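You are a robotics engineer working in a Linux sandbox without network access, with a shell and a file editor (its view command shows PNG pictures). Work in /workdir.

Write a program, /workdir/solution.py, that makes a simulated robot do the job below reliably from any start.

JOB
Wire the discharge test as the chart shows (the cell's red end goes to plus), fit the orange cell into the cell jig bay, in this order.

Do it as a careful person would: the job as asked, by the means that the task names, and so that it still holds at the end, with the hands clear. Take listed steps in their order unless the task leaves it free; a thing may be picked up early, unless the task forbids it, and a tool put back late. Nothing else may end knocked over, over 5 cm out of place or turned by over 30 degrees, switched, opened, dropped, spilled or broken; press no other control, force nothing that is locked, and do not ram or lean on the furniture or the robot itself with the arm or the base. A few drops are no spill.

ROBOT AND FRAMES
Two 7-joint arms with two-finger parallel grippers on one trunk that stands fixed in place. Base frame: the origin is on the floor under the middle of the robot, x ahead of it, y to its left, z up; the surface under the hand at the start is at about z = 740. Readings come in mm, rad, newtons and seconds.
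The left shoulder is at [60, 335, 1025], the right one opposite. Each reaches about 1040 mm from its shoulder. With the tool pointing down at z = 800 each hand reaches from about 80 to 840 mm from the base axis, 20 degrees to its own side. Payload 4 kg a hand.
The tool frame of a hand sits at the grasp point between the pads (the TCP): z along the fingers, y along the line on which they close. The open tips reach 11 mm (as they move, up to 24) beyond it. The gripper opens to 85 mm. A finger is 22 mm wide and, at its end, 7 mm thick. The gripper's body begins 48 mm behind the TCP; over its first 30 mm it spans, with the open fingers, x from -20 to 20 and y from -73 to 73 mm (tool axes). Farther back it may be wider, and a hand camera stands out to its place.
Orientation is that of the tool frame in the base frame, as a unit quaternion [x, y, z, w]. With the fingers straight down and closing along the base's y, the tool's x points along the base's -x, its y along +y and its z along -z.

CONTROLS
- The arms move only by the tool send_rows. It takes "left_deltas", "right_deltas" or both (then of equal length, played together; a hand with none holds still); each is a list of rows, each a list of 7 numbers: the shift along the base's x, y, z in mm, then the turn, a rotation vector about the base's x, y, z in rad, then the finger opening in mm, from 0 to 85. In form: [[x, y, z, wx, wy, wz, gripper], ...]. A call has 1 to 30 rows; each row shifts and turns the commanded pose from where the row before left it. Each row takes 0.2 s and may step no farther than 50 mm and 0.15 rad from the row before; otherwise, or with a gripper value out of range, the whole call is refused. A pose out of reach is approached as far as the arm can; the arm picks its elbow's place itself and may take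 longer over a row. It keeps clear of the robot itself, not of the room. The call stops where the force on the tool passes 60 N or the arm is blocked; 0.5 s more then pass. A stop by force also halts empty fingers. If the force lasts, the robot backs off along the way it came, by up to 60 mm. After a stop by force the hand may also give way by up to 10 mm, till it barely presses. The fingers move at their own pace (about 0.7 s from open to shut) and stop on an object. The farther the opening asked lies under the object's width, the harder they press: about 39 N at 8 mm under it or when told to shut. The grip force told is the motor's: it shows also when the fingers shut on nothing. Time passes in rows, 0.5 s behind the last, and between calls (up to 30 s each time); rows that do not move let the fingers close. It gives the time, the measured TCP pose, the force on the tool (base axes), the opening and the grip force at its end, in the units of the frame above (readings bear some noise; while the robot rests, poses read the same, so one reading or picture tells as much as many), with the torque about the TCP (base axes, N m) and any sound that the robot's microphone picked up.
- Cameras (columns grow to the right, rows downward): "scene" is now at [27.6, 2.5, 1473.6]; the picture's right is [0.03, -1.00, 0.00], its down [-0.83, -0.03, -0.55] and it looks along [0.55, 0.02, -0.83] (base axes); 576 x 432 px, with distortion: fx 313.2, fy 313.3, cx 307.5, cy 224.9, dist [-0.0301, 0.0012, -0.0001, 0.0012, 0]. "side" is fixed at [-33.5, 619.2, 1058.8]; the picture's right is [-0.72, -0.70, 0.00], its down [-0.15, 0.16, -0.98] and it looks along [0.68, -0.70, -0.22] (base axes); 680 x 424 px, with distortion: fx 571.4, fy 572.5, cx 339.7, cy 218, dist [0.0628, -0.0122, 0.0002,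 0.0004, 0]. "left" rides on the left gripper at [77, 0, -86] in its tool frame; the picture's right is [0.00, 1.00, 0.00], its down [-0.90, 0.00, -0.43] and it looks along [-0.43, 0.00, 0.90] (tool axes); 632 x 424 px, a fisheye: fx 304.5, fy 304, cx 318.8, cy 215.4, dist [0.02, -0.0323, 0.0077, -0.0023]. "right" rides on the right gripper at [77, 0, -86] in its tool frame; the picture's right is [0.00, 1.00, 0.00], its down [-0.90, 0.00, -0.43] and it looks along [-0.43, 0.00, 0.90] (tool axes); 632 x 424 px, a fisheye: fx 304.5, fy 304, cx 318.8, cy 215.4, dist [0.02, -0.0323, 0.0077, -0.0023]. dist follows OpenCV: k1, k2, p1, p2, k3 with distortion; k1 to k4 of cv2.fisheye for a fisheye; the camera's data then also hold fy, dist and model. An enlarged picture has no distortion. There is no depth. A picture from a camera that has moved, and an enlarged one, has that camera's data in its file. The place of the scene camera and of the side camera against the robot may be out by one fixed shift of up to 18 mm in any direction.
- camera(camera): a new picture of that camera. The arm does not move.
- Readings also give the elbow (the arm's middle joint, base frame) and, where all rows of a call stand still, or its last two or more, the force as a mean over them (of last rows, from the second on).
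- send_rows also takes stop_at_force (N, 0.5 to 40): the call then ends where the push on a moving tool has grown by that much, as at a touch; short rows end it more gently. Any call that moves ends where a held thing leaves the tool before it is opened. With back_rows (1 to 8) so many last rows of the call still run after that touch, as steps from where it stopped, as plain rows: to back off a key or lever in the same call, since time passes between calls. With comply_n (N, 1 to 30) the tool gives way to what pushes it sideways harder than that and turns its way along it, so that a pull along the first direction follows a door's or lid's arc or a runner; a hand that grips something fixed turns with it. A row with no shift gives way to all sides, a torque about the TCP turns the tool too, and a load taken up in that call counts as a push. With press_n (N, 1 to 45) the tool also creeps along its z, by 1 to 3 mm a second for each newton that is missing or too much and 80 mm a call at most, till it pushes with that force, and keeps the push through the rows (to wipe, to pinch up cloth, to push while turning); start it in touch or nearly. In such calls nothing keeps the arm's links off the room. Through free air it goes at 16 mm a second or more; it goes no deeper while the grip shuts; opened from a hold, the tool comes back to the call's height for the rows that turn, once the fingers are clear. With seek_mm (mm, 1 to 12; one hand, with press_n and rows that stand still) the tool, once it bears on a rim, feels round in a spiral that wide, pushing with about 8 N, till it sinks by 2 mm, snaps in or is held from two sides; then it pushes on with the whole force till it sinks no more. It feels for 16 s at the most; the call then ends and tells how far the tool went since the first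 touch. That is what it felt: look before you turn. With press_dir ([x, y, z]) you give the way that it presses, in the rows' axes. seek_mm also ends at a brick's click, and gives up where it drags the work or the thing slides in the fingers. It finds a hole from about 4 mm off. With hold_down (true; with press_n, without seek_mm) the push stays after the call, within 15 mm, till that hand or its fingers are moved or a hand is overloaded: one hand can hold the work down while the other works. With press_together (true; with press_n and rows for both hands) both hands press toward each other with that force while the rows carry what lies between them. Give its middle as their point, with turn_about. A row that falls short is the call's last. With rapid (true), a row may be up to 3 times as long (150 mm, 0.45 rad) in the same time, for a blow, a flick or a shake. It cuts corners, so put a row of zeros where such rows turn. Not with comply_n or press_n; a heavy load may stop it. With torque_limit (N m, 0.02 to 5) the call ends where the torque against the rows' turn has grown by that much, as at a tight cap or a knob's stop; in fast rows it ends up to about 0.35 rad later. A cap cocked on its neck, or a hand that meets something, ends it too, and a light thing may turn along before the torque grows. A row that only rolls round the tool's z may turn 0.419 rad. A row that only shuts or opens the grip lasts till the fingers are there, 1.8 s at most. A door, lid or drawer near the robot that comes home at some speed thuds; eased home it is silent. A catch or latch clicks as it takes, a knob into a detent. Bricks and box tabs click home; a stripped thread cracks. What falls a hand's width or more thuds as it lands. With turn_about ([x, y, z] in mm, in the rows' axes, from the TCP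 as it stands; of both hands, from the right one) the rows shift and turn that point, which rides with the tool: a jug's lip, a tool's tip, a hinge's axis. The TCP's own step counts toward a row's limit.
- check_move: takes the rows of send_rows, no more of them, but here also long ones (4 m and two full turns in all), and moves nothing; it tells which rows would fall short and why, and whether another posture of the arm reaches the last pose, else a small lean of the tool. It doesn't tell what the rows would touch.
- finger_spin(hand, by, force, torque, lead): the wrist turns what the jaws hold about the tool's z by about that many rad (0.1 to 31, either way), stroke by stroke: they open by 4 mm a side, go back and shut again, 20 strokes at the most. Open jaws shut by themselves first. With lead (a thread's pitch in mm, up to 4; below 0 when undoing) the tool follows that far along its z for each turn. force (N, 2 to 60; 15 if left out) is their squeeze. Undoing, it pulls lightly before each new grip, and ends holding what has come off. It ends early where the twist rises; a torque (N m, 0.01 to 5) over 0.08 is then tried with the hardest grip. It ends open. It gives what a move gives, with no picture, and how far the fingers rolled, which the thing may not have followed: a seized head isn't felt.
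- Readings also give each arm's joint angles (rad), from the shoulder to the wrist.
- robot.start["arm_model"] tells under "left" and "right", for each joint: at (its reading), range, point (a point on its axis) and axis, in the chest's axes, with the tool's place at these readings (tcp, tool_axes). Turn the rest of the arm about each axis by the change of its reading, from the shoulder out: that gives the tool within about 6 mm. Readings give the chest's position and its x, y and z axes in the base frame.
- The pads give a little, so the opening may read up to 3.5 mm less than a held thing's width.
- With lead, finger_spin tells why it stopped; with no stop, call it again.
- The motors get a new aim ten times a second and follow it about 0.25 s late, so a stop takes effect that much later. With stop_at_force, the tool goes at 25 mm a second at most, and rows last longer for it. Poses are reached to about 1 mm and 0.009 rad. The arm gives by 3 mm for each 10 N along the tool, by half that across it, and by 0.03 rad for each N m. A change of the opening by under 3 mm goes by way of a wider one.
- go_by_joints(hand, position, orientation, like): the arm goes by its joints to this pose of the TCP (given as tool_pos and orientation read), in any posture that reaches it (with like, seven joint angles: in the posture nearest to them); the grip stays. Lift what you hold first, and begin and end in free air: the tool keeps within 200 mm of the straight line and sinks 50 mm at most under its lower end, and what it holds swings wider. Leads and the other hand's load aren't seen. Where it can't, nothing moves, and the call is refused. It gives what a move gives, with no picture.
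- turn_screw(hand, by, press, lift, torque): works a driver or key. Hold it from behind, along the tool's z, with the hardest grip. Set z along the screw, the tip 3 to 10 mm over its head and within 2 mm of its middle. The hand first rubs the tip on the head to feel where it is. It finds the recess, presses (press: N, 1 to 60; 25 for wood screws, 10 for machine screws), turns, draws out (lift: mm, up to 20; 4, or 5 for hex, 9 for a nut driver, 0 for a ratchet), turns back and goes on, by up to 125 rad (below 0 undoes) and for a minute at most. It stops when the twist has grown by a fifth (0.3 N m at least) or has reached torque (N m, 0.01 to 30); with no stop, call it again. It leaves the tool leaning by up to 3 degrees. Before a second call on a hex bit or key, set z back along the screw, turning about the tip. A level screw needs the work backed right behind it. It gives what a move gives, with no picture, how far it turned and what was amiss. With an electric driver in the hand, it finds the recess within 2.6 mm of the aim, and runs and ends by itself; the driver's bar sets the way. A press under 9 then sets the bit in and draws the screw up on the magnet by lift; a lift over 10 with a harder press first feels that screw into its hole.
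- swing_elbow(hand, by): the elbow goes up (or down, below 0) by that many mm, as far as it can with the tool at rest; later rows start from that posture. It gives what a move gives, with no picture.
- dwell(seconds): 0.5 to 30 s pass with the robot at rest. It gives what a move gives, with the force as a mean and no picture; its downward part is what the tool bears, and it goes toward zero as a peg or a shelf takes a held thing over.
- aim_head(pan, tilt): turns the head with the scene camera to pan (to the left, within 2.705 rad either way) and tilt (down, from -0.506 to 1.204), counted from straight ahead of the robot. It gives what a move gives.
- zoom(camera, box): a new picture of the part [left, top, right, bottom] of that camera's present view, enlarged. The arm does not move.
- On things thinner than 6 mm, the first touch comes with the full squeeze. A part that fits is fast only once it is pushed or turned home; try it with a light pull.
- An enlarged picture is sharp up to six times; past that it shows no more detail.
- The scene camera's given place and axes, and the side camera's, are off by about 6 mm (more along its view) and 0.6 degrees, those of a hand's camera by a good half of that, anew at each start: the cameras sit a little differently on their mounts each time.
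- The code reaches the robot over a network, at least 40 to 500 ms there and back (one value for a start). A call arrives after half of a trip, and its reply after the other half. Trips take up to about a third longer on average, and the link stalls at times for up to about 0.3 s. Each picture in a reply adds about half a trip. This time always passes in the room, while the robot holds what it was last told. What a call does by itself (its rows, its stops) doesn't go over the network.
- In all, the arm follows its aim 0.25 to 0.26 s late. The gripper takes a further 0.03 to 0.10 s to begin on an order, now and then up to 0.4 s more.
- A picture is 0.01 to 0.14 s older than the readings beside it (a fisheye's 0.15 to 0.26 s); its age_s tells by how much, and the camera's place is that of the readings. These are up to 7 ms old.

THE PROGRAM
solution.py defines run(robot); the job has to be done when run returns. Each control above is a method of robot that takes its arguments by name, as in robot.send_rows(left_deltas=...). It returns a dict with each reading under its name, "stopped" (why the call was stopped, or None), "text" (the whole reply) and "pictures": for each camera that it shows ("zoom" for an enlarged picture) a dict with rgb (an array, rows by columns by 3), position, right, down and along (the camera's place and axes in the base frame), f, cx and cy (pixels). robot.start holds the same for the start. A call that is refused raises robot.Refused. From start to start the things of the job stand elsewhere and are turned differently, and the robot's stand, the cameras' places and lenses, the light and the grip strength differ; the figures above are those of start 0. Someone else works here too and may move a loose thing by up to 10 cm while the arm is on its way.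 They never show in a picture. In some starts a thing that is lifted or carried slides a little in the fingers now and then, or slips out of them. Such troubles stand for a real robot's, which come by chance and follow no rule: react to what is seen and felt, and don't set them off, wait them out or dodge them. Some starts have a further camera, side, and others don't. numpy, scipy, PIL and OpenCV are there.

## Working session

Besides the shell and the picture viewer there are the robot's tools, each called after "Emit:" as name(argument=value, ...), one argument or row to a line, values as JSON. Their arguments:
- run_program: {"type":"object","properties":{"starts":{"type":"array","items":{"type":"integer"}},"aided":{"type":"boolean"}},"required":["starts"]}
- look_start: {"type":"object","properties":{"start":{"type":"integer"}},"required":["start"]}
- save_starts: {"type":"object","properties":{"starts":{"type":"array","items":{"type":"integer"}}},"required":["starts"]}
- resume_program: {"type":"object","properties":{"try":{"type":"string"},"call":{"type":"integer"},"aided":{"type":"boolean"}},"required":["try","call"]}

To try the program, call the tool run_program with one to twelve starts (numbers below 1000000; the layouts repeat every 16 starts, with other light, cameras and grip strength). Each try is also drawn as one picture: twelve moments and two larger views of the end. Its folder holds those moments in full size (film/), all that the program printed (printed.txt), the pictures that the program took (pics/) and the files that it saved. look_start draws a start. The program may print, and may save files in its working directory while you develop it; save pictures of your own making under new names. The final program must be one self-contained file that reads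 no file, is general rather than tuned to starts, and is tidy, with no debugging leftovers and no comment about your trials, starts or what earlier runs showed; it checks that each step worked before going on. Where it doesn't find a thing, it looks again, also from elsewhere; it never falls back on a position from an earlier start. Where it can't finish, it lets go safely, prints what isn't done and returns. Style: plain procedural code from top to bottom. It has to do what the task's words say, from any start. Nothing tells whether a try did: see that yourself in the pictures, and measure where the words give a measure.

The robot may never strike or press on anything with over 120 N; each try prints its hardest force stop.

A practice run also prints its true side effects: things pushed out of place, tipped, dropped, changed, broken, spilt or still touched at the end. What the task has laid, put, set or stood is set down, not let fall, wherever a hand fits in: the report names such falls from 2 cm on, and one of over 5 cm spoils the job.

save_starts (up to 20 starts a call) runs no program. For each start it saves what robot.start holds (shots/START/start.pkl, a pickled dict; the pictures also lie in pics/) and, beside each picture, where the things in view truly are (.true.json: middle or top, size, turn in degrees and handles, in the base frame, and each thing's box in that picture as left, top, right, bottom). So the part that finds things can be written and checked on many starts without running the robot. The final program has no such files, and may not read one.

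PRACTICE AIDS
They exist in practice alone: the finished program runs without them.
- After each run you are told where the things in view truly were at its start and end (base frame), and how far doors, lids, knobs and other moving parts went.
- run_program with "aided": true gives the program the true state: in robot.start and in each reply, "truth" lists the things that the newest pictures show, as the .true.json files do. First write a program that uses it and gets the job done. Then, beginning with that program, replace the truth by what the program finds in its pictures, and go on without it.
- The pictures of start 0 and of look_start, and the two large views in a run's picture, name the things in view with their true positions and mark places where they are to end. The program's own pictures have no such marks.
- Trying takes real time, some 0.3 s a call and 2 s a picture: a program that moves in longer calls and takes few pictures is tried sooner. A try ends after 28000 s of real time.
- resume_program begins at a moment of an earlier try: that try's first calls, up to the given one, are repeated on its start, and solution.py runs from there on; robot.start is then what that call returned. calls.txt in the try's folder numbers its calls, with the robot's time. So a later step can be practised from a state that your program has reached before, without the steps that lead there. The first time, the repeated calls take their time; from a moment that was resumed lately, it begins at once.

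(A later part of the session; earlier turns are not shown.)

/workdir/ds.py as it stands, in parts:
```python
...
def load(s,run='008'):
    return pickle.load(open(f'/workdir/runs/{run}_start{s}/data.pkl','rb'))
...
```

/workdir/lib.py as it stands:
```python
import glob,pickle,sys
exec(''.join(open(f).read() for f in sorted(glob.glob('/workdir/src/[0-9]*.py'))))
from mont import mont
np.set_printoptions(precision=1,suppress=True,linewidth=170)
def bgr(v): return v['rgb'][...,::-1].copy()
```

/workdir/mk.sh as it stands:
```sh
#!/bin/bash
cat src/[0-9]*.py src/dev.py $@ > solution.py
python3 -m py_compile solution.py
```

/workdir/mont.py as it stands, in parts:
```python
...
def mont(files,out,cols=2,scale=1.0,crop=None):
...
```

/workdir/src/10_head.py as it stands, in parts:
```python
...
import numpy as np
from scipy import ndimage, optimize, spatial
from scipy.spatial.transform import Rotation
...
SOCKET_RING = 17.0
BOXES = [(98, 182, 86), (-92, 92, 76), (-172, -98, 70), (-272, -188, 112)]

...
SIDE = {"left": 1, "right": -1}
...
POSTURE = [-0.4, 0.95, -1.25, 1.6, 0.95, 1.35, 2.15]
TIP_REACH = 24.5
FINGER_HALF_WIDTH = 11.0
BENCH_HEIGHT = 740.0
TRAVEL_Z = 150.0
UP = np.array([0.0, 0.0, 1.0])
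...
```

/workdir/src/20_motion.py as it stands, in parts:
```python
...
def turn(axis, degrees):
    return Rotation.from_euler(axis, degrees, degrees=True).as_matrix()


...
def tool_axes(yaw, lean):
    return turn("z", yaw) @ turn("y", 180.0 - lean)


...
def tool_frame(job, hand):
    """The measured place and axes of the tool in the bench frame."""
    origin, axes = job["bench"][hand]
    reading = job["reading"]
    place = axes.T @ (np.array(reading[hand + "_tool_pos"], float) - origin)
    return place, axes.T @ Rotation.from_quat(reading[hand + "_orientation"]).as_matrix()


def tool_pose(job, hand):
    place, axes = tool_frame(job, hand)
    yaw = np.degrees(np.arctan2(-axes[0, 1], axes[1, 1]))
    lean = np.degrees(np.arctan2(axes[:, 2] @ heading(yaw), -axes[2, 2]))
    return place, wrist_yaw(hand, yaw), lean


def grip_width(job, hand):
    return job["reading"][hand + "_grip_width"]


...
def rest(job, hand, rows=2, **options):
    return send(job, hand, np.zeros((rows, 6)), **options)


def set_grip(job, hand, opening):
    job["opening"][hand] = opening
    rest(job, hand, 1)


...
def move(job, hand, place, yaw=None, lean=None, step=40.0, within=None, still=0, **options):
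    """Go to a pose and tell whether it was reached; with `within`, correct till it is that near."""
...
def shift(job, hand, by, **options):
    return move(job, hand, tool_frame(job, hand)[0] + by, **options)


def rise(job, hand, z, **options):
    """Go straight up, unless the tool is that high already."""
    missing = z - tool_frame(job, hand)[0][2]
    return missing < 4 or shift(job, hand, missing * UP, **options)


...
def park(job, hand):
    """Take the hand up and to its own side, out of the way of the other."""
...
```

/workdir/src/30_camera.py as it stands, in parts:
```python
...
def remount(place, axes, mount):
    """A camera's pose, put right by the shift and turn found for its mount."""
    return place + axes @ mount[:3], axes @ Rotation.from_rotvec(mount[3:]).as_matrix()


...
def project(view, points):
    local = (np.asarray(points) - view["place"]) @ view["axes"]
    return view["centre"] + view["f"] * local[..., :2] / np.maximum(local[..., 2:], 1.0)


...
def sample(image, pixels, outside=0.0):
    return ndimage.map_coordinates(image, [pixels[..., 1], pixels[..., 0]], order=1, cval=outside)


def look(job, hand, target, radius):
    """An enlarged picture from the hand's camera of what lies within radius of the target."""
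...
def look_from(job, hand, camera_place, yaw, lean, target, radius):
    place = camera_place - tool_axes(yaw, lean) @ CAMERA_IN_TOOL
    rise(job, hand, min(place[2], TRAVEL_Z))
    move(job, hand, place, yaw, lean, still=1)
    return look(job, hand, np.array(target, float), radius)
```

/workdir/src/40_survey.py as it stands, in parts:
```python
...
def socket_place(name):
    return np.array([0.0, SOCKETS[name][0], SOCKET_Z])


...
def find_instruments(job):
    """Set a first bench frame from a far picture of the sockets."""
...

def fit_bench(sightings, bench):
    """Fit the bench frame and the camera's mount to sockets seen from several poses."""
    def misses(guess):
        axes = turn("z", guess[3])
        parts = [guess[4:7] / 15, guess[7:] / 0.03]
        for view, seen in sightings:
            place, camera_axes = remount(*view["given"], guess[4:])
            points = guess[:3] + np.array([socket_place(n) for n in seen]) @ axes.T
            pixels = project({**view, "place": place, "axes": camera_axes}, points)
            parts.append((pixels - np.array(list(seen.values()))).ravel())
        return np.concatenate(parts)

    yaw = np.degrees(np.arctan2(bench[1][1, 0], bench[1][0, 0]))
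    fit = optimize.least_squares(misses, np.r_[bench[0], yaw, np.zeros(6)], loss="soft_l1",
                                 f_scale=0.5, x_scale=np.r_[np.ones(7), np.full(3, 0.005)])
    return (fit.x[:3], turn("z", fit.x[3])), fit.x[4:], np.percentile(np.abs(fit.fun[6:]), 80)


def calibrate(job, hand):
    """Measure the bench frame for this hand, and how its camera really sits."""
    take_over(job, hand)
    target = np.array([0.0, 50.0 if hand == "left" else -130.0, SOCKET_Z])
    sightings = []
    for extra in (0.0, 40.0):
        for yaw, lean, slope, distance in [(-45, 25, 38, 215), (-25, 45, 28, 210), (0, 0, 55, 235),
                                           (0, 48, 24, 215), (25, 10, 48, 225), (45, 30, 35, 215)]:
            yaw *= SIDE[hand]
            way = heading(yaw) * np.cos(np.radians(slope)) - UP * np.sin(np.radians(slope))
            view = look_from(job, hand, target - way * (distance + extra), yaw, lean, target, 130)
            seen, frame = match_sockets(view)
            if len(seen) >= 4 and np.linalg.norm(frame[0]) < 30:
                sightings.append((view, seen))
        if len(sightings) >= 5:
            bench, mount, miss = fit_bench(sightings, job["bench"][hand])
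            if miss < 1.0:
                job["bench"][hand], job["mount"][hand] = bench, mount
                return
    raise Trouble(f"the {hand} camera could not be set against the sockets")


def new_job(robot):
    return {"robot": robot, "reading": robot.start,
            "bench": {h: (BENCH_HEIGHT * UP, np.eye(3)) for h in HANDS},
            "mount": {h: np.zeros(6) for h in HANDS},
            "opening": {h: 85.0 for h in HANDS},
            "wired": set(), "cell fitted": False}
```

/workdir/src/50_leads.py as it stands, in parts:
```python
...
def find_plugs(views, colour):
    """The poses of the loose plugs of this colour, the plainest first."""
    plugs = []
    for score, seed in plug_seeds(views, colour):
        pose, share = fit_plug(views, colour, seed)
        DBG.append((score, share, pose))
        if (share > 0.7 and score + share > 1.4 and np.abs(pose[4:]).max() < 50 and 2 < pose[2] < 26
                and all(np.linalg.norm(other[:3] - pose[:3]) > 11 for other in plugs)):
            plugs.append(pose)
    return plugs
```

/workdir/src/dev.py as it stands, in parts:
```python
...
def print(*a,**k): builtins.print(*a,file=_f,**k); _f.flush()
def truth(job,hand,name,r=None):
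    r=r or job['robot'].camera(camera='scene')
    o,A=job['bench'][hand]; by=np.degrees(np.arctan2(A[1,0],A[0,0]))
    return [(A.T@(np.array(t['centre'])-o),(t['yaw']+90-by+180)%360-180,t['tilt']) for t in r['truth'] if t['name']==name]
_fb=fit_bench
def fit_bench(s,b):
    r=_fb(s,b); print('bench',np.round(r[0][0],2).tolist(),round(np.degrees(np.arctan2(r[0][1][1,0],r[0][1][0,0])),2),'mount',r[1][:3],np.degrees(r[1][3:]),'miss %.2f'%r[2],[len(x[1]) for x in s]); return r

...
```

View /workdir/v/a.png

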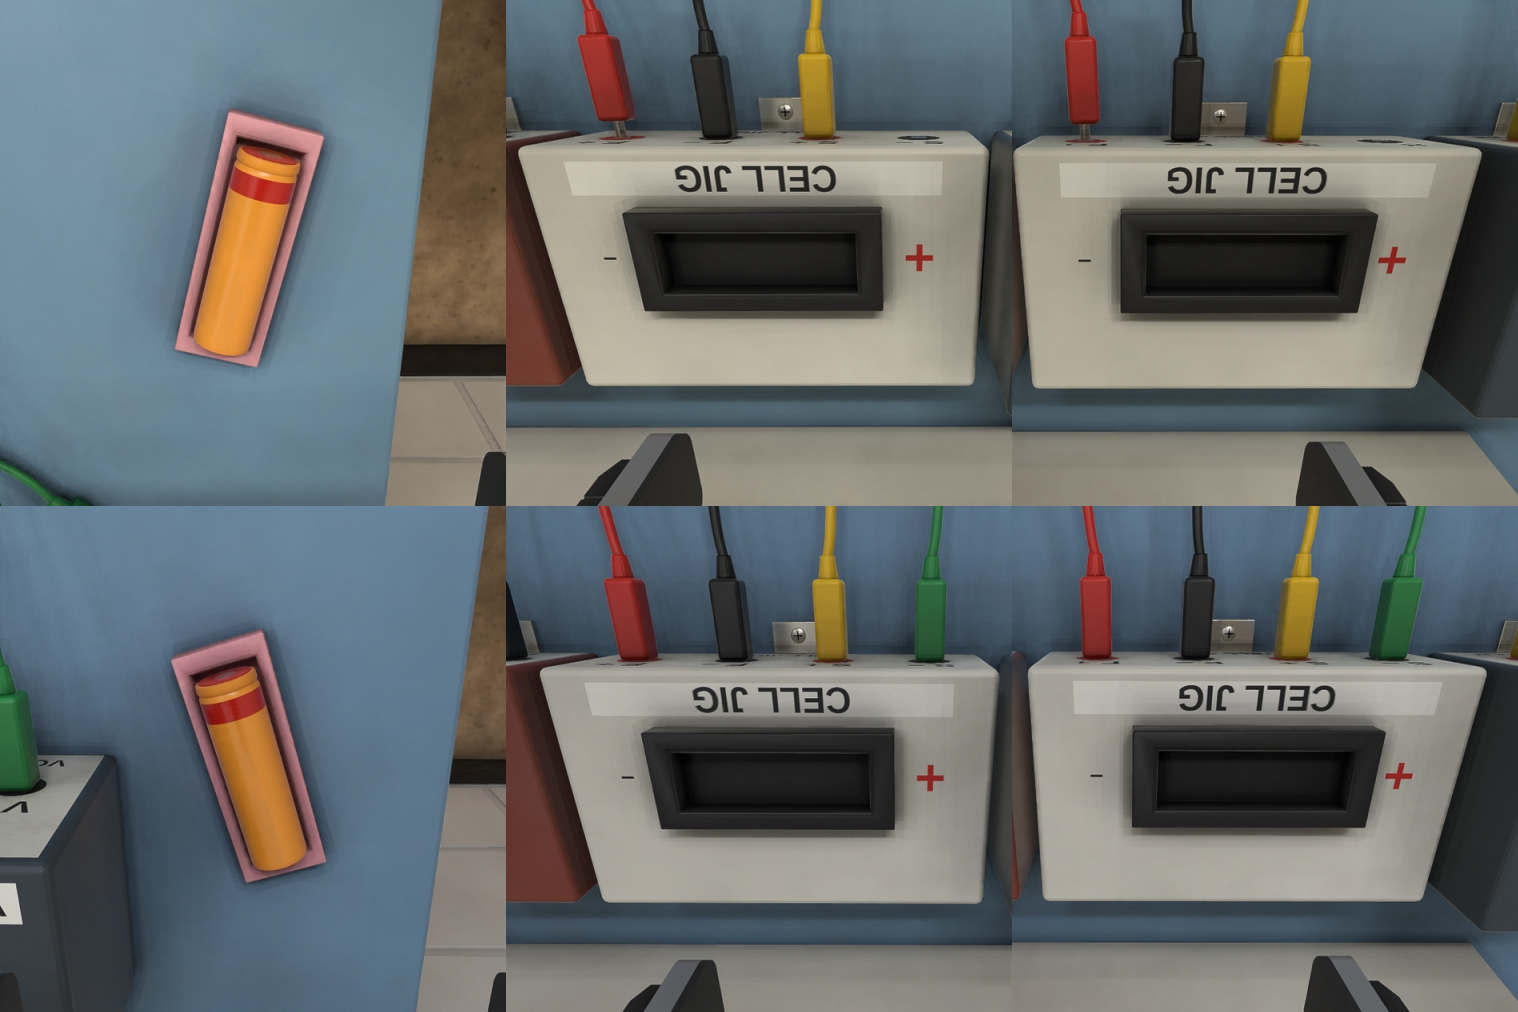

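```bash
cd /workdir; python3 - <<'E'
import re
def sub(f,a,b,n=1):
    s=open(f).read(); assert s.count(a)>=1,(f,a); open(f,'w').write(s.replace(a,b,n))
sub('src/10_head.py','BOXES = [(98, 182, 86), (-92, 92, 76), (-172, -98, 70), (-272, -188, 112)]',
 'BOXES = [(95, 185, 90), (-85, 85, 64), (-175, -95, 63), (-275, -185, 100)]\nBOX_DEPTH = 100.0')
sub('src/10_head.py','from scipy import ndimage, optimize, spatial','from scipy import ndimage, optimize, sparse, spatial')
sub('src/10_head.py','''TIP_REACH = 24.5
FINGER_HALF_WIDTH = 11.0
''','''FINGER_MARK = np.array([11.0, 0.0, 21.0])
# How far the fingertips reach beyond the tool point, by opening.
TIP_REACH = np.array([(12, 24.6), (30, 23.7), (50, 21.2), (70, 16.4), (85, 11.0)]).T
# By height over the fingertips: how far the hand stands out beside its opening, and fore and aft.
HAND_SHAPE = np.array([(0, 7, 11), (8, 7, 11), (9, 12, 11), (36, 12, 11), (38, 17, 20), (44, 31, 20),
                       (51, 34, 20), (84, 58, 20), (87, 60, 40)]).T
PLUG_LEAN = 8.0
CARRY_Z = 90.0
''')
# fingertip mark
sub('src/40_survey.py','''def fit_bench(sightings, bench):
    """Fit the bench frame and the camera's mount to sockets seen from several poses."""
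    def misses(guess):
        axes = turn("z", guess[3])
        parts = [guess[4:7] / 15, guess[7:] / 0.03]
''','''def sight_fingers(job, hand):
    """A view of the shut fingers, their mark's place in the base frame, and the pixel that shows it."""
    job["opening"][hand] = 0.0
    move(job, hand, [-110.0, SIDE[hand] * 60.0, TRAVEL_Z + 20], 0.0, 0.0, still=4)
    place, axes = tool_frame(job, hand)
    view = look(job, hand, place + axes @ (FINGER_MARK - 9 * UP), 30)
    job["opening"][hand] = 85.0
    across, along = np.meshgrid(np.arange(-120, 121) / 5, np.arange(-140, 61) / 5)
    plane = FINGER_MARK + np.stack([0 * across, across, along], -1)
    shades = np.log(sample(view["rgb"].mean(-1), project(view, place + plane @ axes.T), 100.0) + 5)
    shape = (np.abs(across) < np.where(along < -8.8, 12.0, 5.7)) & (along < 0)
    scores = cv2.matchTemplate(-shades.astype(np.float32), shape[35:-35, 35:-35].astype(np.float32),
                               cv2.TM_CCOEFF_NORMED)
    row, column = np.unravel_index(scores.argmax(), scores.shape)
    pixel = project(view, place + axes @ (FINGER_MARK + np.array([0, column - 35, row - 35]) / 5))
    origin, bench_axes = job["bench"][hand]
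    return view, origin + bench_axes @ (place + axes @ FINGER_MARK), pixel


def fit_bench(sightings, fingers, bench):
    """Fit the bench frame and the camera's mount to the fingers and to sockets seen from several poses."""
    def misses(guess):
        axes = turn("z", guess[3])
        view, mark, pixel = fingers
        place, camera_axes = remount(*view["given"], guess[4:])
        parts = [guess[4:7] / 15, guess[7:] / 0.03,
                 (project({**view, "place": place, "axes": camera_axes}, mark) - pixel) * 300 / view["f"]]
''')
sub('src/40_survey.py','''    sightings = []
    for extra''','''    fingers = sight_fingers(job, hand)
    sightings = []
    for extra''')
sub('src/40_survey.py','fit_bench(sightings, job["bench"][hand])','fit_bench(sightings, fingers, job["bench"][hand])')
sub('src/50_leads.py','        DBG.append((score, share, pose))\n','')
sub('src/dev.py','def fit_bench(s,b):\n    r=_fb(s,b);','def fit_bench(s,f,b):\n    r=_fb(s,f,b);')
E
cat > e7.py <<'E'
_fb2=fit_bench
D=[]
def fit_bench(s,f,b):
    D.append((s,f,b)); return _fb2(s,f,b)
def run(robot):
    job=new_job(robot); data=[]
    try:
        find_instruments(job)
        for h in('right','left'):
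            calibrate(job,h)
            r=robot.camera(camera='scene')
            data.append((h,r['truth'],job['bench'][h]))
        h='left'
        # cell, end to end
        c,yaw,_=truth(job,h,'orange cell')[0]; print('cell',c,yaw)
        job['opening'][h]=85
        lean=-20 if c[0]>-60 else 0
        yaw=yaw+90; R=tool_axes(yaw,lean)
        tcp=np.r_[c[:2],14]-R[:,2]*11+UP*(0 if lean==0 else 1)
        move(job,h,tcp-R[:,2]*140,yaw,lean)
        move(job,h,tcp-R[:,2]*40,yaw,lean,within=.8)
        print(move(job,h,tcp+UP*3,yaw,lean,within=.8,stop_at_force=6,step=5),tool_pose(job,h))
        set_grip(job,h,0); rest(job,h,1); print('w',grip_width(job,h))
        p,A=tool_frame(job,h); inh=A.T@(c-p); print('in hand',inh,truth(job,h,'orange cell'))
        shift(job,h,-R[:,2]*120,step=20)
        print(grip_width(job,h),truth(job,h,'orange cell'))
        p,A=tool_frame(job,h)
        data.append(('hold',look(job,h,p+A@inh,50),(p,A)))
        move(job,h,[-60,100,150],0,0,step=25)
        goal=np.array([40.7,0,67])-tool_axes(0,0)@inh
        move(job,h,goal+UP*60,0,0,step=25); move(job,h,goal+UP*28,0,0,within=.6)
        print(grip_width(job,h),truth(job,h,'orange cell'))
        move(job,h,goal,0,0,step=2,stop_at_force=5)
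        print('down',tool_pose(job,h),goal,grip_width(job,h),truth(job,h,'orange cell'),job['reading'][h+'_ft_force'])
        set_grip(job,h,80); rest(job,h,2); print(job['reading']['text'][:300])
        print('rel',truth(job,h,'orange cell'))
        rise(job,h,125); set_grip(job,h,0)
        move(job,h,[40.7,0,90],0,0,step=2,stop_at_force=10)
        print('pressed',tool_pose(job,h),truth(job,h,'orange cell'),job['reading']['text'][:200])
        rise(job,h,150); job['opening'][h]=85
        data.append(('bay',[look_from(job,h,np.array([-4,dy,265.]),0,0,[30,0,60],85) for dy in(50,-50)]))
        park(job,h)
    finally: pickle.dump((D,data),open('data.pkl','wb'))
E
./mk.sh e7.py
```

```text
(no output)
```

Emit:
run_program(
  starts=[9,3,5,12],
  aided=true,
)

```text
start 9: the program ran to its end; ended at 105 s after 75 calls; force stops 0; side effects: none; picture: runs/009_start9/film.png
truly, at the start (base frame, mm): green jumper lead middle [303.0, 101.0, 743.0]; green plug middle [373.0, 168.0, 746.0], turned -61.0 degrees; green plug middle [397.0, 124.0, 746.0], turned -61.0 degrees; yellow jumper lead middle [317.0, 24.0, 743.0]; yellow plug middle [411.0, 49.0, 746.0], turned -90.0 degrees; yellow plug middle [411.0, -1.0, 746.0], turned -90.0 degrees; black jumper lead middle [351.0, -55.0, 743.0]; black plug middle [448.0, -50.0, 746.0], turned -102.0 degrees; black plug middle [438.0, -99.0, 746.0], turned -102.0 degrees; red jumper lead middle [359.0, -208.0, 743.0]; red plug middle [436.0, -149.0, 746.0], turned -67.0 degrees; red plug middle [455.0, -195.0, 746.0], turned -67.0 degrees; white jumper lead middle [281.0, -245.0, 743.0]; white plug middle [374.0, -221.0, 747.0], turned -91.0 degrees; white plug middle [376.0, -271.0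, 746.0], turned -90.0 degrees; orange cell middle [502.0, 224.0, 754.0], turned -73.0 degrees
truly, at the end (base frame, mm): green jumper lead middle [303.0, 101.0, 743.0]; green plug middle [373.0, 168.0, 746.0], turned -61.0 degrees; green plug middle [397.0, 124.0, 746.0], turned -61.0 degrees; yellow jumper lead middle [317.0, 24.0, 743.0]; yellow plug middle [411.0, 49.0, 746.0], turned -90.0 degrees; yellow plug middle [411.0, -1.0, 746.0], turned -90.0 degrees; black jumper lead middle [351.0, -55.0, 743.0]; black plug middle [448.0, -50.0, 746.0], turned -102.0 degrees; black plug middle [438.0, -99.0, 746.0], turned -102.0 degrees; red jumper lead middle [359.0, -208.0, 743.0]; red plug middle [436.0, -149.0, 746.0], turned -67.0 degrees; red plug middle [455.0, -195.0, 746.0], turned -67.0 degrees; white jumper lead middle [281.0, -245.0, 743.0]; white plug middle [374.0, -221.0, 747.0], turned -91.0 degrees; white plug middle [376.0, -271.0, 746.0], turned -90.0 degrees; orange cell middle [540.0, -12.0, 817.0], turned -180.0 degrees

start 3: the program ran to its end; ended at 109 s after 78 calls; force stops 0; side effects: none; picture: runs/009_start3/film.png
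truly, at the start (base frame, mm): green jumper lead middle [358.0, 181.0, 743.0]; green plug middle [447.0, 226.0, 746.0], turned -86.0 degrees; green plug middle [451.0, 176.0, 746.0], turned -86.0 degrees; yellow jumper lead middle [346.0, 70.0, 743.0]; yellow plug middle [440.0, 93.0, 746.0], turned -91.0 degrees; yellow plug middle [439.0, 43.0, 746.0], turned -91.0 degrees; black jumper lead middle [329.0, -21.0, 743.0]; black plug middle [426.0, -7.0, 746.0], turned -97.0 degrees; black plug middle [420.0, -57.0, 746.0], turned -97.0 degrees; red jumper lead middle [313.0, -148.0, 743.0]; red plug middle [409.0, -149.0, 746.0], turned -105.0 degrees; red plug middle [396.0, -197.0, 746.0], turned -105.0 degrees; white jumper lead middle [290.0, -293.0, 743.0]; white plug middle [381.0, -258.0, 746.0], turned -84.0 degrees; white plug middle [386.0, -307.0, 746.0], turned -84.0 degrees; orange cell middle [331.0, 235.0, 754.0], turned -104.0 degrees
truly, at the end (base frame, mm): green jumper lead middle [358.0, 181.0, 743.0]; green plug middle [447.0, 226.0, 746.0], turned -86.0 degrees; green plug middle [451.0, 176.0, 746.0], turned -86.0 degrees; yellow jumper lead middle [346.0, 70.0, 743.0]; yellow plug middle [440.0, 93.0, 746.0], turned -91.0 degrees; yellow plug middle [439.0, 43.0, 746.0], turned -91.0 degrees; black jumper lead middle [329.0, -21.0, 743.0]; black plug middle [426.0, -7.0, 746.0], turned -97.0 degrees; black plug middle [420.0, -57.0, 746.0], turned -97.0 degrees; red jumper lead middle [313.0, -148.0, 743.0]; red plug middle [409.0, -149.0, 746.0], turned -105.0 degrees; red plug middle [396.0, -197.0, 746.0], turned -105.0 degrees; white jumper lead middle [290.0, -293.0, 743.0]; white plug middle [381.0, -258.0, 746.0], turned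 -84.0 degrees; white plug middle [386.0, -307.0, 746.0], turned -84.0 degrees; orange cell middle [541.0, -13.0, 817.0], turned -179.0 degrees

start 5: the program ran to its end; ended at 97 s after 78 calls; force stops 0; side effects: none; picture: runs/009_start5/film.png
truly, at the start (base frame, mm): green jumper lead middle [331.0, 153.0, 743.0]; green plug middle [416.0, 199.0, 746.0], turned -76.0 degrees; green plug middle [428.0, 151.0, 746.0], turned -76.0 degrees; yellow jumper lead middle [366.0, 89.0, 743.0]; yellow plug middle [462.0, 104.0, 746.0], turned -96.0 degrees; yellow plug middle [457.0, 54.0, 746.0], turned -96.0 degrees; black jumper lead middle [412.0, 1.0, 743.0]; black plug middle [509.0, 9.0, 746.0], turned -100.0 degrees; black plug middle [500.0, -40.0, 746.0], turned -100.0 degrees; red jumper lead middle [320.0, -70.0, 743.0]; red plug middle [417.0, -72.0, 746.0], turned -106.0 degrees; red plug middle [403.0, -120.0, 746.0], turned -106.0 degrees; white jumper lead middle [408.0, -132.0, 743.0]; white plug middle [505.0, -125.0, 746.0], turned -101.0 degrees; white plug middle [496.0, -174.0, 746.0], turned -101.0 degrees; orange cell middle [393.0, 256.0, 754.0], turned -79.0 degrees
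truly, at the end (base frame, mm): green jumper lead middle [331.0, 153.0, 743.0]; green plug middle [416.0, 199.0, 746.0], turned -76.0 degrees; green plug middle [428.0, 151.0, 746.0], turned -76.0 degrees; yellow jumper lead middle [366.0, 89.0, 743.0]; yellow plug middle [462.0, 104.0, 746.0], turned -96.0 degrees; yellow plug middle [457.0, 54.0, 746.0], turned -96.0 degrees; black jumper lead middle [412.0, 1.0, 743.0]; black plug middle [509.0, 9.0, 746.0], turned -100.0 degrees; black plug middle [500.0, -40.0, 746.0], turned -100.0 degrees; red jumper lead middle [320.0, -70.0, 743.0]; red plug middle [417.0, -72.0, 746.0], turned -106.0 degrees; red plug middle [403.0, -120.0, 746.0], turned -106.0 degrees; white jumper lead middle [408.0, -132.0, 743.0]; white plug middle [505.0, -125.0, 746.0], turned -101.0 degrees; white plug middle [496.0, -174.0, 746.0], turned -101.0 degrees; orange cell middle [591.0, 38.0, 817.0], turned -180.0 degrees

start 12: the program ran to its end; ended at 95 s after 79 calls; force stops 0; side effects: none; picture: runs/009_start12/film.png
truly, at the start (base frame, mm): green jumper lead middle [237.0, 133.0, 743.0]; green plug middle [330.0, 162.0, 746.0], turned -88.0 degrees; green plug middle [332.0, 112.0, 746.0], turned -88.0 degrees; yellow jumper lead middle [298.0, 13.0, 743.0]; yellow plug middle [377.0, 74.0, 746.0], turned -66.0 degrees; yellow plug middle [392.0, 26.0, 746.0], turned -67.0 degrees; black jumper lead middle [261.0, -55.0, 743.0]; black plug middle [359.0, -51.0, 746.0], turned -101.0 degrees; black plug middle [347.0, -97.0, 746.0], turned -102.0 degrees; red jumper lead middle [275.0, -209.0, 743.0]; red plug middle [350.0, -147.0, 746.0], turned -66.0 degrees; red plug middle [371.0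, -193.0, 746.0], turned -66.0 degrees; white jumper lead middle [280.0, -316.0, 743.0]; white plug middle [361.0, -268.0, 746.0], turned -69.0 degrees; white plug middle [379.0, -315.0, 746.0], turned -69.0 degrees; orange cell middle [348.0, 206.0, 754.0], turned -85.0 degrees
truly, at the end (base frame, mm): green jumper lead middle [237.0, 133.0, 743.0]; green plug middle [330.0, 162.0, 746.0], turned -88.0 degrees; green plug middle [332.0, 112.0, 746.0], turned -88.0 degrees; yellow jumper lead middle [298.0, 13.0, 743.0]; yellow plug middle [377.0, 74.0, 746.0], turned -66.0 degrees; yellow plug middle [392.0, 26.0, 746.0], turned -67.0 degrees; black jumper lead middle [261.0, -55.0, 743.0]; black plug middle [359.0, -51.0, 746.0], turned -101.0 degrees; black plug middle [347.0, -97.0, 746.0], turned -102.0 degrees; red jumper lead middle [275.0, -209.0, 743.0]; red plug middle [350.0, -147.0, 746.0], turned -66.0 degrees; red plug middle [371.0, -193.0, 746.0], turned -66.0 degrees; white jumper lead middle [280.0, -316.0, 743.0]; white plug middle [361.0, -268.0, 746.0], turned -69.0 degrees; white plug middle [379.0, -315.0, 746.0], turned -69.0 degrees; orange cell middle [490.0, -12.0, 817.0], turned 179.0 degrees
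```

```bash
cd /workdir; for s in 9 3 5 12; do echo == $s; cut -c1-330 runs/009_start$s/out.txt | grep -v '^posture' | head -24; done; cat > c6.py <<'E'
from ds import *
ims=[]
for s in (9,3,5,12):
    D,d=load(s,'009')
    for sg,(v,m,p),b in D:
        im=bgr(v); cv2.drawMarker(im,tuple(int(round(c)) for c in p),(255,0,255),0,40,1); ims.append(im)
    for x in d:
        if x[0]=='hold': ims.append(bgr(x[1]))
        if x[0]=='bay': ims.append(bgr(x[1][0]))
mont(ims,'v/a.png',4,.55)
E
python3 c6.py
```

```text
== 9
      * 19.4 right [ -57.1 -161.7  128.9] ['right hand out of reach, approached as far as the arm can: row 5 (row 5: joint 4 at its end (1 is at the shoul']
bench [499.59, -11.25, 739.47] 0.07 mount [-0.1 -1.  -1.7] [ 0.4 -0.1 -0.3] miss 0.53 [6, 7, 5, 6, 5, 6]
bench [500.3, -12.16, 740.39] 0.3 mount [-0.5 -3.5  1.9] [ 0.   0.2 -0.2] miss 0.54 [6, 8, 6, 6, 5, 6]
cell [  2.9 236.2  13.6] 16.697649141030098
True (array([  2.4, 240.1,  28.2]), np.float64(106.84590295776695), np.float64(-19.824036267161564))
w 70.0
in hand [-1.6  0.3 16.5] [(array([  2.9, 236.2,  13.6]), np.float64(16.697649141030098), 90)]
70.0 [(array([ -8.9, 274.2, 124.6]), np.float64(16.697649141030098), 90)]
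70.0 [(array([39.7, -0. , 94.6]), np.float64(-90.3023508589699), 90)]
down (array([38.7, -0.1, 93.5]), np.float64(0.1561275185952553), np.float64(-0.11504838821425899)) [39.1 -0.3 83.5] 70.0 [(array([39.7, -0. , 76.6]), np.float64(-90.3023508589699), 90)] [-0.1, -0.6, 0.5]
clock: 89.8
left_tool_pos: [539.0, -12.1, 833.9]
left_orientation: [-0.004, 1.0, -0.001, -0.001]
left_ft_force: [0.6, 0.5, -0.4]
left_mean force: [-0.06, -0.24, 0.07]
left_wrist_torque: [-0.01, 0.01, 0.01]
left_grip_width: 80.4
left_finger_force: 0.0
left_joint angles: [0.129, 1.234, -1.323, 1.216, 
rel [(array([40.7, -0.1, 77.6]), np.float64(-90.3023508589699), 90)]
pressed (array([ 39.7,   0.3, 111.1]), np.float64(0.1561275185952553), np.float64(-0.11504838821425899)) [(array([39.7, -0. , 76.6]), np.float64(-90.3023508589699), 90)] clock: 95.8
left_tool_pos: [540.0, -11.7, 851.5]
left_orientation: [-0.004, 1.0, -0.001, -0.001]
left_ft_force: [-0.5, -0.5, 0.2]
== 3
      * 16.5 right [ -56.6 -162.5  130.8] ['right hand out of reach, approached as far as the arm can: row 5 (row 5: joint 4 at its end (1 is at the shoul']
bench [501.02, -12.05, 739.63] -0.18 mount [-2.4 -1.9 -2.7] [-0.  -0.2  0.1] miss 0.31 [6, 7, 5, 6, 4, 6]
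bench [499.69, -11.55, 740.18] 0.17 mount [ 1.8 -1.1  5.2] [-0.3  0.4  0.1] miss 0.48 [6, 7, 6, 6, 5, 6]
cell [-168.   247.    13.8] -14.165964016468507
True (array([-167.3,  246.8,   28.3]), np.float64(75.7047849500052), np.float64(0.2311882200620128))
w 69.9
in hand [-0.2  0.7 14.7] [(array([-167. ,  247. ,   13.8]), np.float64(-14.165964016468507), 90)]
69.9 [(array([-169. ,  246. ,  134.8]), np.float64(-14.165964016468507), 90)]
69.9 [(array([40.3, -0.6, 93.8]), np.float64(-90.16596401646851), 90)]
down (array([40.7, -1.8, 93.1]), np.float64(0.17780962929153077), np.float64(0.0)) [40.5 -0.7 81.7] 69.9 [(array([41.3, -1.6, 78.8]), np.float64(-90.16596401646851), 90)] [-0.3, 0.0, -0.4]
clock: 93.9
left_tool_pos: [539.4, -13.1, 833.5]
left_orientation: [-0.003, 1.0, -0.001, 0.0]
left_ft_force: [0.1, 0.6, -0.1]
left_mean force: [-0.32, -0.34, 0.28]
left_wrist_torque: [0.03, 0.02, -0.02]
left_grip_width: 79.8
left_finger_force: 0.1
left_joint angles: [0.173, 1.121, -1.089, 1.216, 0.9
rel [(array([40.3, -1.6, 76.8]), np.float64(-89.16596401646851), 90)]
pressed (array([ 40. ,  -0.4, 111.4]), np.float64(0.17780997306036284), np.float64(-0.000343772614431119)) [(array([41.3, -1.6, 76.8]), np.float64(-89.16596401646851), 90)] clock: 100.3
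left_tool_pos: [539.7, -11.8, 851.6]
left_orientation: [-0.003, 1.0, -0.001, 0.0]
left_ft_force: [0.2, 0.7, 1.2]
== 5
bench [550.4, 38.42, 739.41] -0.01 mount [-2.   0.2 -2.4] [ 0.1 -0.2  0.3] miss 0.39 [6, 7, 4, 6, 4, 6]
bench [549.11, 38.23, 740.91] 0.21 mount [-0.  -1.1 -4.4] [-0.1 -0.  -0.1] miss 0.29 [6, 8, 6, 6, 5, 6]
cell [-155.3  218.3   13.1] 10.791633053073696
True (array([-155.4,  218.3,   28.1]), np.float64(101.23742739025653), np.float64(-0.12104140156004925))
w 70.0
in hand [ 0.1  0.1 15.3] [(array([-155.3,  218.3,   13.1]), np.float64(10.791633053073696), 90)]
70.0 [(array([-155.3,  218.3,  133.1]), np.float64(10.791633053073696), 89)]
70.0 [(array([40.9, -0.4, 93.1]), np.float64(-90.20836694692629), 90)]
down (array([41.7, -0.6, 93.7]), np.float64(0.13517649128314702), np.float64(0.22883767439647554)) [40.8 -0.1 82.3] 70.0 [(array([41.9, -0.4, 76.1]), np.float64(-90.20836694692629), 90)] [-0.8, -0.4, 0.2]
clock: 84.1
left_tool_pos: [590.9, 37.8, 834.6]
left_orientation: [-0.003, 1.0, 0.0, 0.002]
left_ft_force: [0.5, 0.2, -0.2]
left_mean force: [-0.02, 0.02, 0.04]
left_wrist_torque: [0.03, -0.01, -0.02]
left_grip_width: 80.1
left_finger_force: 0.1
left_joint angles: [0.077, 1.15, -1.108, 1.141, 0.99, 
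rel [(array([41.9, -0.4, 76.1]), np.float64(-90.20836694692629), 90)]
pressed (array([ 41. ,  -0.4, 110.7]), np.float64(0.020815636368226365), np.float64(0.11459106246643203)) [(array([41.9, -0.4, 76.1]), np.float64(-90.20836694692629), 90)] clock: 90.0
left_tool_pos: [590.1, 38.0, 851.6]
left_orientation: [-0.002, 1.0, 0.0, 0.001]
left_ft_force: [0.5, 0.7, 0.8]
left_wrist_torque: [0.01, 0.01, 0.02]
== 12
      * 17.8 right [ -51.5 -168.9  129. ] ['right hand out of reach, approached as far as the arm can: row 3 (row 3: joint 4 at its end (1 is at the shoul']
      * 18.6 right [ -50.4 -167.5  128.8] ['right hand out of reach, approached as far as the arm can: row 1 (row 1: joint 4 at its end (1 is at the shoul']
      * 24.9 right [ -76.  -129.5  126.3] ['right hand out of reach, approached as far as the arm can: row 8 (row 8: joint 4 at its end (1 is at the shoul']
bench [450.06, -12.08, 740.04] -0.07 mount [-0.5 -2.3  4.9] [ 0.  -0.1 -0. ] miss 0.45 [6, 8, 6, 6, 5, 6]
      * 43.4 left [-59.7  80.5 127.3] ['left hand out of reach, approached as far as the arm can: row 5 (row 5: joint 4 at its end (1 is at the should']
bench [450.67, -13.0, 740.36] 0.24 mount [-1.2  2.1  2.1] [-0.2  0.  -0. ] miss 0.82 [6, 8, 6, 6, 5, 6]
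cell [-101.8  219.4   13.6] 4.761109084301722
True (array([-101.2,  219.3,   27.7]), np.float64(94.70482999109407), np.float64(0.23934717053114285))
w 70.0
in hand [-0.3  0.5 14.6] [(array([-101.8,  219.4,   13.6]), np.float64(4.761109084301722), 90)]
70.0 [(array([-101.7,  221.4,  134.6]), np.float64(4.761109084301722), 89)]
70.0 [(array([40.3, -0.2, 95.6]), np.float64(-90.23889091569826), 89)]
down (array([ 41.2,  -1.1, 100.1]), np.float64(0.22050415019032243), np.float64(0.34515245378411047)) [40.4 -0.5 81.6] 70.0 [(array([41.3, -1.2, 85.6]), np.float64(-90.23889091569826), 89)] [-0.6, 1.5, -0.2]
clock: 82.4
left_tool_pos: [491.1, -14.4, 840.6]
left_orientation: [-0.004, 1.0, 0.003, 0.003]
left_ft_force: [0.5, 0.0, 0.7]
left_mean force: [0.1, 0.36, -0.02]
left_wrist_torque: [0.01, 0.01, -0.02]
left_grip_width: 79.9
left_finger_force: 0.0
left_joint angles: [0.108, 1.299, -1.515, 1.377, 1.299
rel [(array([39.3,  0.8, 77.6]), np.float64(-91.23889091569828), 90)]
pressed (array([ 40.6,  -1.3, 111.2]), np.float64(0.21888895904503158), np.float64(0.5724872927762349)) [(array([39.3,  0.8, 76.6]), np.float64(-91.23889091569828), 90)] clock: 87.8
```

View /workdir/v/a.png

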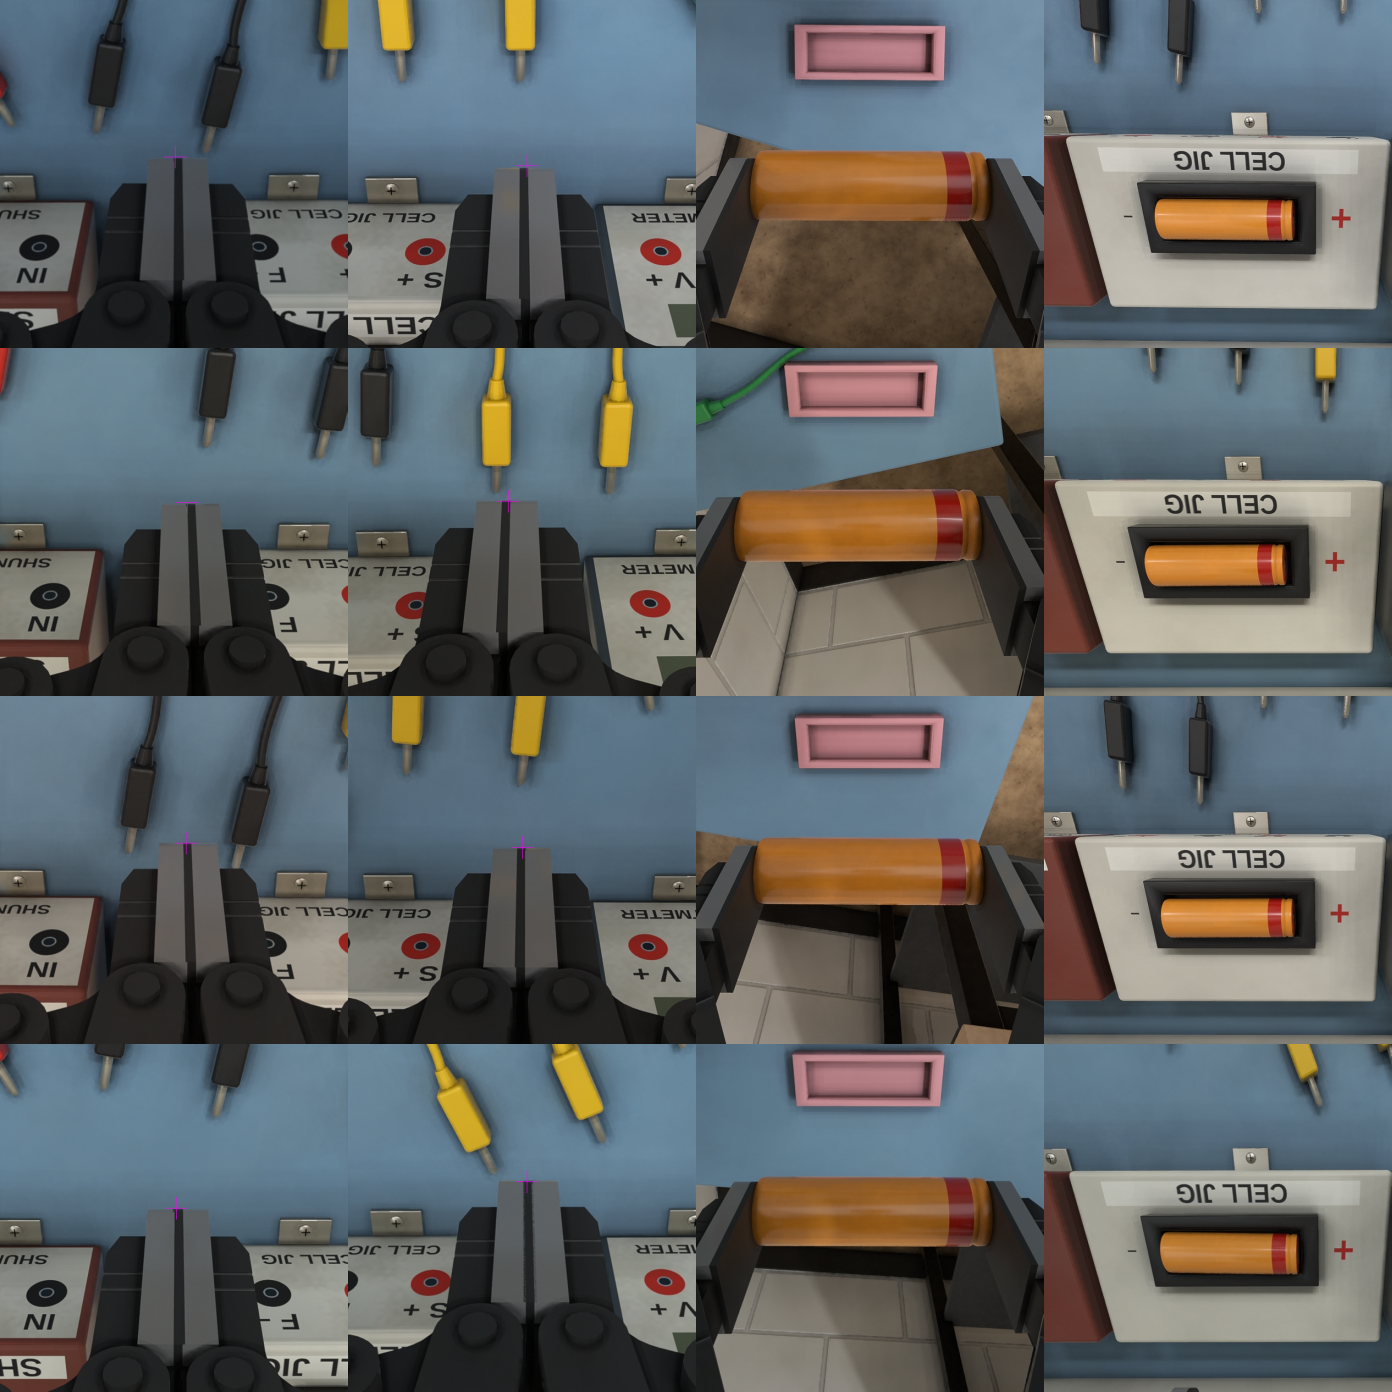

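```bash
cd /workdir; cat > c6.py <<'E'
from ds import *
np.set_printoptions(precision=2)
T={9:(500,-12),3:(500,-12),5:(550,38),12:(450,-12)}
for s in T:
    D,d=load(s,'009')
    for sg,(v,m,p),b in D:
        out=[]
        for w in (1e-4,.3,1):
            vv=dict(v); 
            def fb(w):
                def misses(guess):
                    axes = turn("z", guess[3])
                    place, camera_axes = remount(*v["given"], guess[4:])
                    parts = [guess[4:7] / 15, guess[7:] / 0.03,(project({**v, "place": place, "axes": camera_axes}, m) - p) * w*300 / v["f"]]
                    for view, seen in sg:
                        place, camera_axes = remount(*view["given"], guess[4:])
                        points = guess[:3] + np.array([socket_place(n) for n in seen]) @ axes.T
                        pixels = project({**view, "place": place, "axes": camera_axes}, points)
                        parts.append((pixels - np.array(list(seen.values()))).ravel())
                    return np.concatenate(parts)
                return optimize.least_squares(misses, np.r_[b[0], 0, np.zeros(6)], loss="soft_l1",f_scale=0.5, x_scale=np.r_[np.ones(7), np.full(3, 0.005)])
            f=fb(w)
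            print(s,w,f.x[:4]-[*T[s],740,0],f.x[4:7],np.degrees(f.x[7:]),'finger mm',f.fun[6:8]/w/300*125,'miss %.2f'%np.percentile(np.abs(f.fun[8:]),80))
        print()
b,d=load(9); vs=[x for x in d if x[0]=='bay'][0][2]
ims=[]
for z in (55,60,66.5,75):
    X,Y=np.meshgrid(np.arange(15,66,.25),np.arange(-52,52,.25),indexing='ij'); P=np.stack([X,Y,0*X+z],-1)
    R=[cv2.remap(v['rgb'][...,1],*project(v,P).astype(np.float32).transpose(2,0,1),cv2.INTER_LINEAR) for v in vs]
    ims.append(np.clip(np.stack([R[0],R[0],R[1]],-1)*4.,0,255).astype(np.uint8))
mont(ims,'v/a.png',2,1.5)
E
python3 c6.py
```

```text
9 0.0001 [-0.39  0.81 -0.75  0.02] [ 0.21 -1.34 -1.61] [ 0.37 -0.17 -0.27] finger mm [-0.31  0.45] miss 0.55
9 0.3 [-0.39  0.79 -0.7   0.03] [ 0.14 -1.25 -1.63] [ 0.38 -0.16 -0.27] finger mm [-0.27  0.38] miss 0.54
9 1 [-0.41  0.75 -0.53  0.07] [-0.09 -0.99 -1.71] [ 0.4  -0.11 -0.29] finger mm [-0.13  0.17] miss 0.53

9 0.0001 [ 0.32 -0.19  0.39  0.32] [-0.66 -3.52  1.91] [ 0.04  0.2  -0.22] finger mm [0.14 0.  ] miss 0.53
9 0.3 [ 0.31 -0.18  0.39  0.32] [-0.64 -3.51  1.91] [ 0.04  0.19 -0.22] finger mm [ 0.13 -0.  ] miss 0.53
9 1 [ 0.3  -0.16  0.39  0.3 ] [-0.52 -3.51  1.91] [ 0.04  0.17 -0.22] finger mm [ 0.06 -0.  ] miss 0.55

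3 0.0001 [ 0.91 -0.1  -0.48 -0.13] [-2.77 -2.06 -2.65] [-0.05 -0.17  0.07] finger mm [0.66 0.24] miss 0.29
3 0.3 [ 0.93 -0.09 -0.46 -0.14] [-2.7  -2.03 -2.67] [-0.05 -0.19  0.07] finger mm [0.63 0.21] miss 0.29
3 1 [ 1.02 -0.05 -0.37 -0.18] [-2.44 -1.9  -2.73] [-0.03 -0.24  0.08] finger mm [0.49 0.11] miss 0.30

3 0.0001 [-0.33  0.51  0.23  0.14] [ 2.08 -1.05  5.23] [-0.3   0.39  0.08] finger mm [-0.37 -0.05] miss 0.45
3 0.3 [-0.33  0.5   0.22  0.15] [ 2.04 -1.05  5.23] [-0.3   0.4   0.08] finger mm [-0.34 -0.05] miss 0.45
3 1 [-0.31  0.45  0.18  0.17] [ 1.84 -1.07  5.24] [-0.3   0.44  0.08] finger mm [-0.22 -0.02] miss 0.46

5 0.0001 [ 0.49  0.44 -0.36 -0.04] [-1.74  0.54 -2.57] [ 0.17 -0.27  0.31] finger mm [-0.24 -0.63] miss 0.41
5 0.3 [ 0.47  0.44 -0.41 -0.03] [-1.79  0.46 -2.54] [ 0.17 -0.26  0.31] finger mm [-0.22 -0.57] miss 0.41
5 1 [ 0.4   0.42 -0.59 -0.01] [-1.98  0.17 -2.44] [ 0.13 -0.21  0.3 ] finger mm [-0.13 -0.35] miss 0.38

5 0.0001 [-0.92  0.24  0.86  0.2 ] [ 0.07 -1.2  -4.38] [-0.11 -0.07 -0.14] finger mm [-0.14  0.13] miss 0.29
5 0.3 [-0.91  0.24  0.87  0.2 ] [ 0.06 -1.18 -4.38] [-0.11 -0.07 -0.14] finger mm [-0.13  0.11] miss 0.29
5 1 [-0.89  0.23  0.91  0.21] [-0.04 -1.11 -4.41] [-0.1  -0.05 -0.14] finger mm [-0.08  0.06] miss 0.30

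12 0.0001 [-0.08 -0.09 -0.18 -0.03] [-0.69 -2.67  5.06] [-0.03 -0.08 -0.03] finger mm [0.48 0.53] miss 0.40
12 0.3 [-0.05 -0.09 -0.13 -0.04] [-0.65 -2.59  5.03] [-0.03 -0.09 -0.03] finger mm [0.47 0.47] miss 0.41
12 1 [ 0.06 -0.08  0.04 -0.07] [-0.48 -2.34  4.93] [ 0.   -0.13 -0.01] finger mm [0.38 0.25] miss 0.43

12 0.0001 [ 0.84 -1.06  0.63  0.29] [-1.82  2.7   1.99] [-0.12  0.18 -0.07] finger mm [ 1.48 -1.25] miss 0.77
12 0.3 [ 0.79 -1.05  0.55  0.27] [-1.66  2.53  2.02] [-0.14  0.14 -0.06] finger mm [ 1.39 -1.12] miss 0.73
12 1 [ 0.67 -1.    0.36  0.24] [-1.23  2.07  2.11] [-0.21  0.05 -0.04] finger mm [ 1.17 -0.8 ] miss 0.79
```

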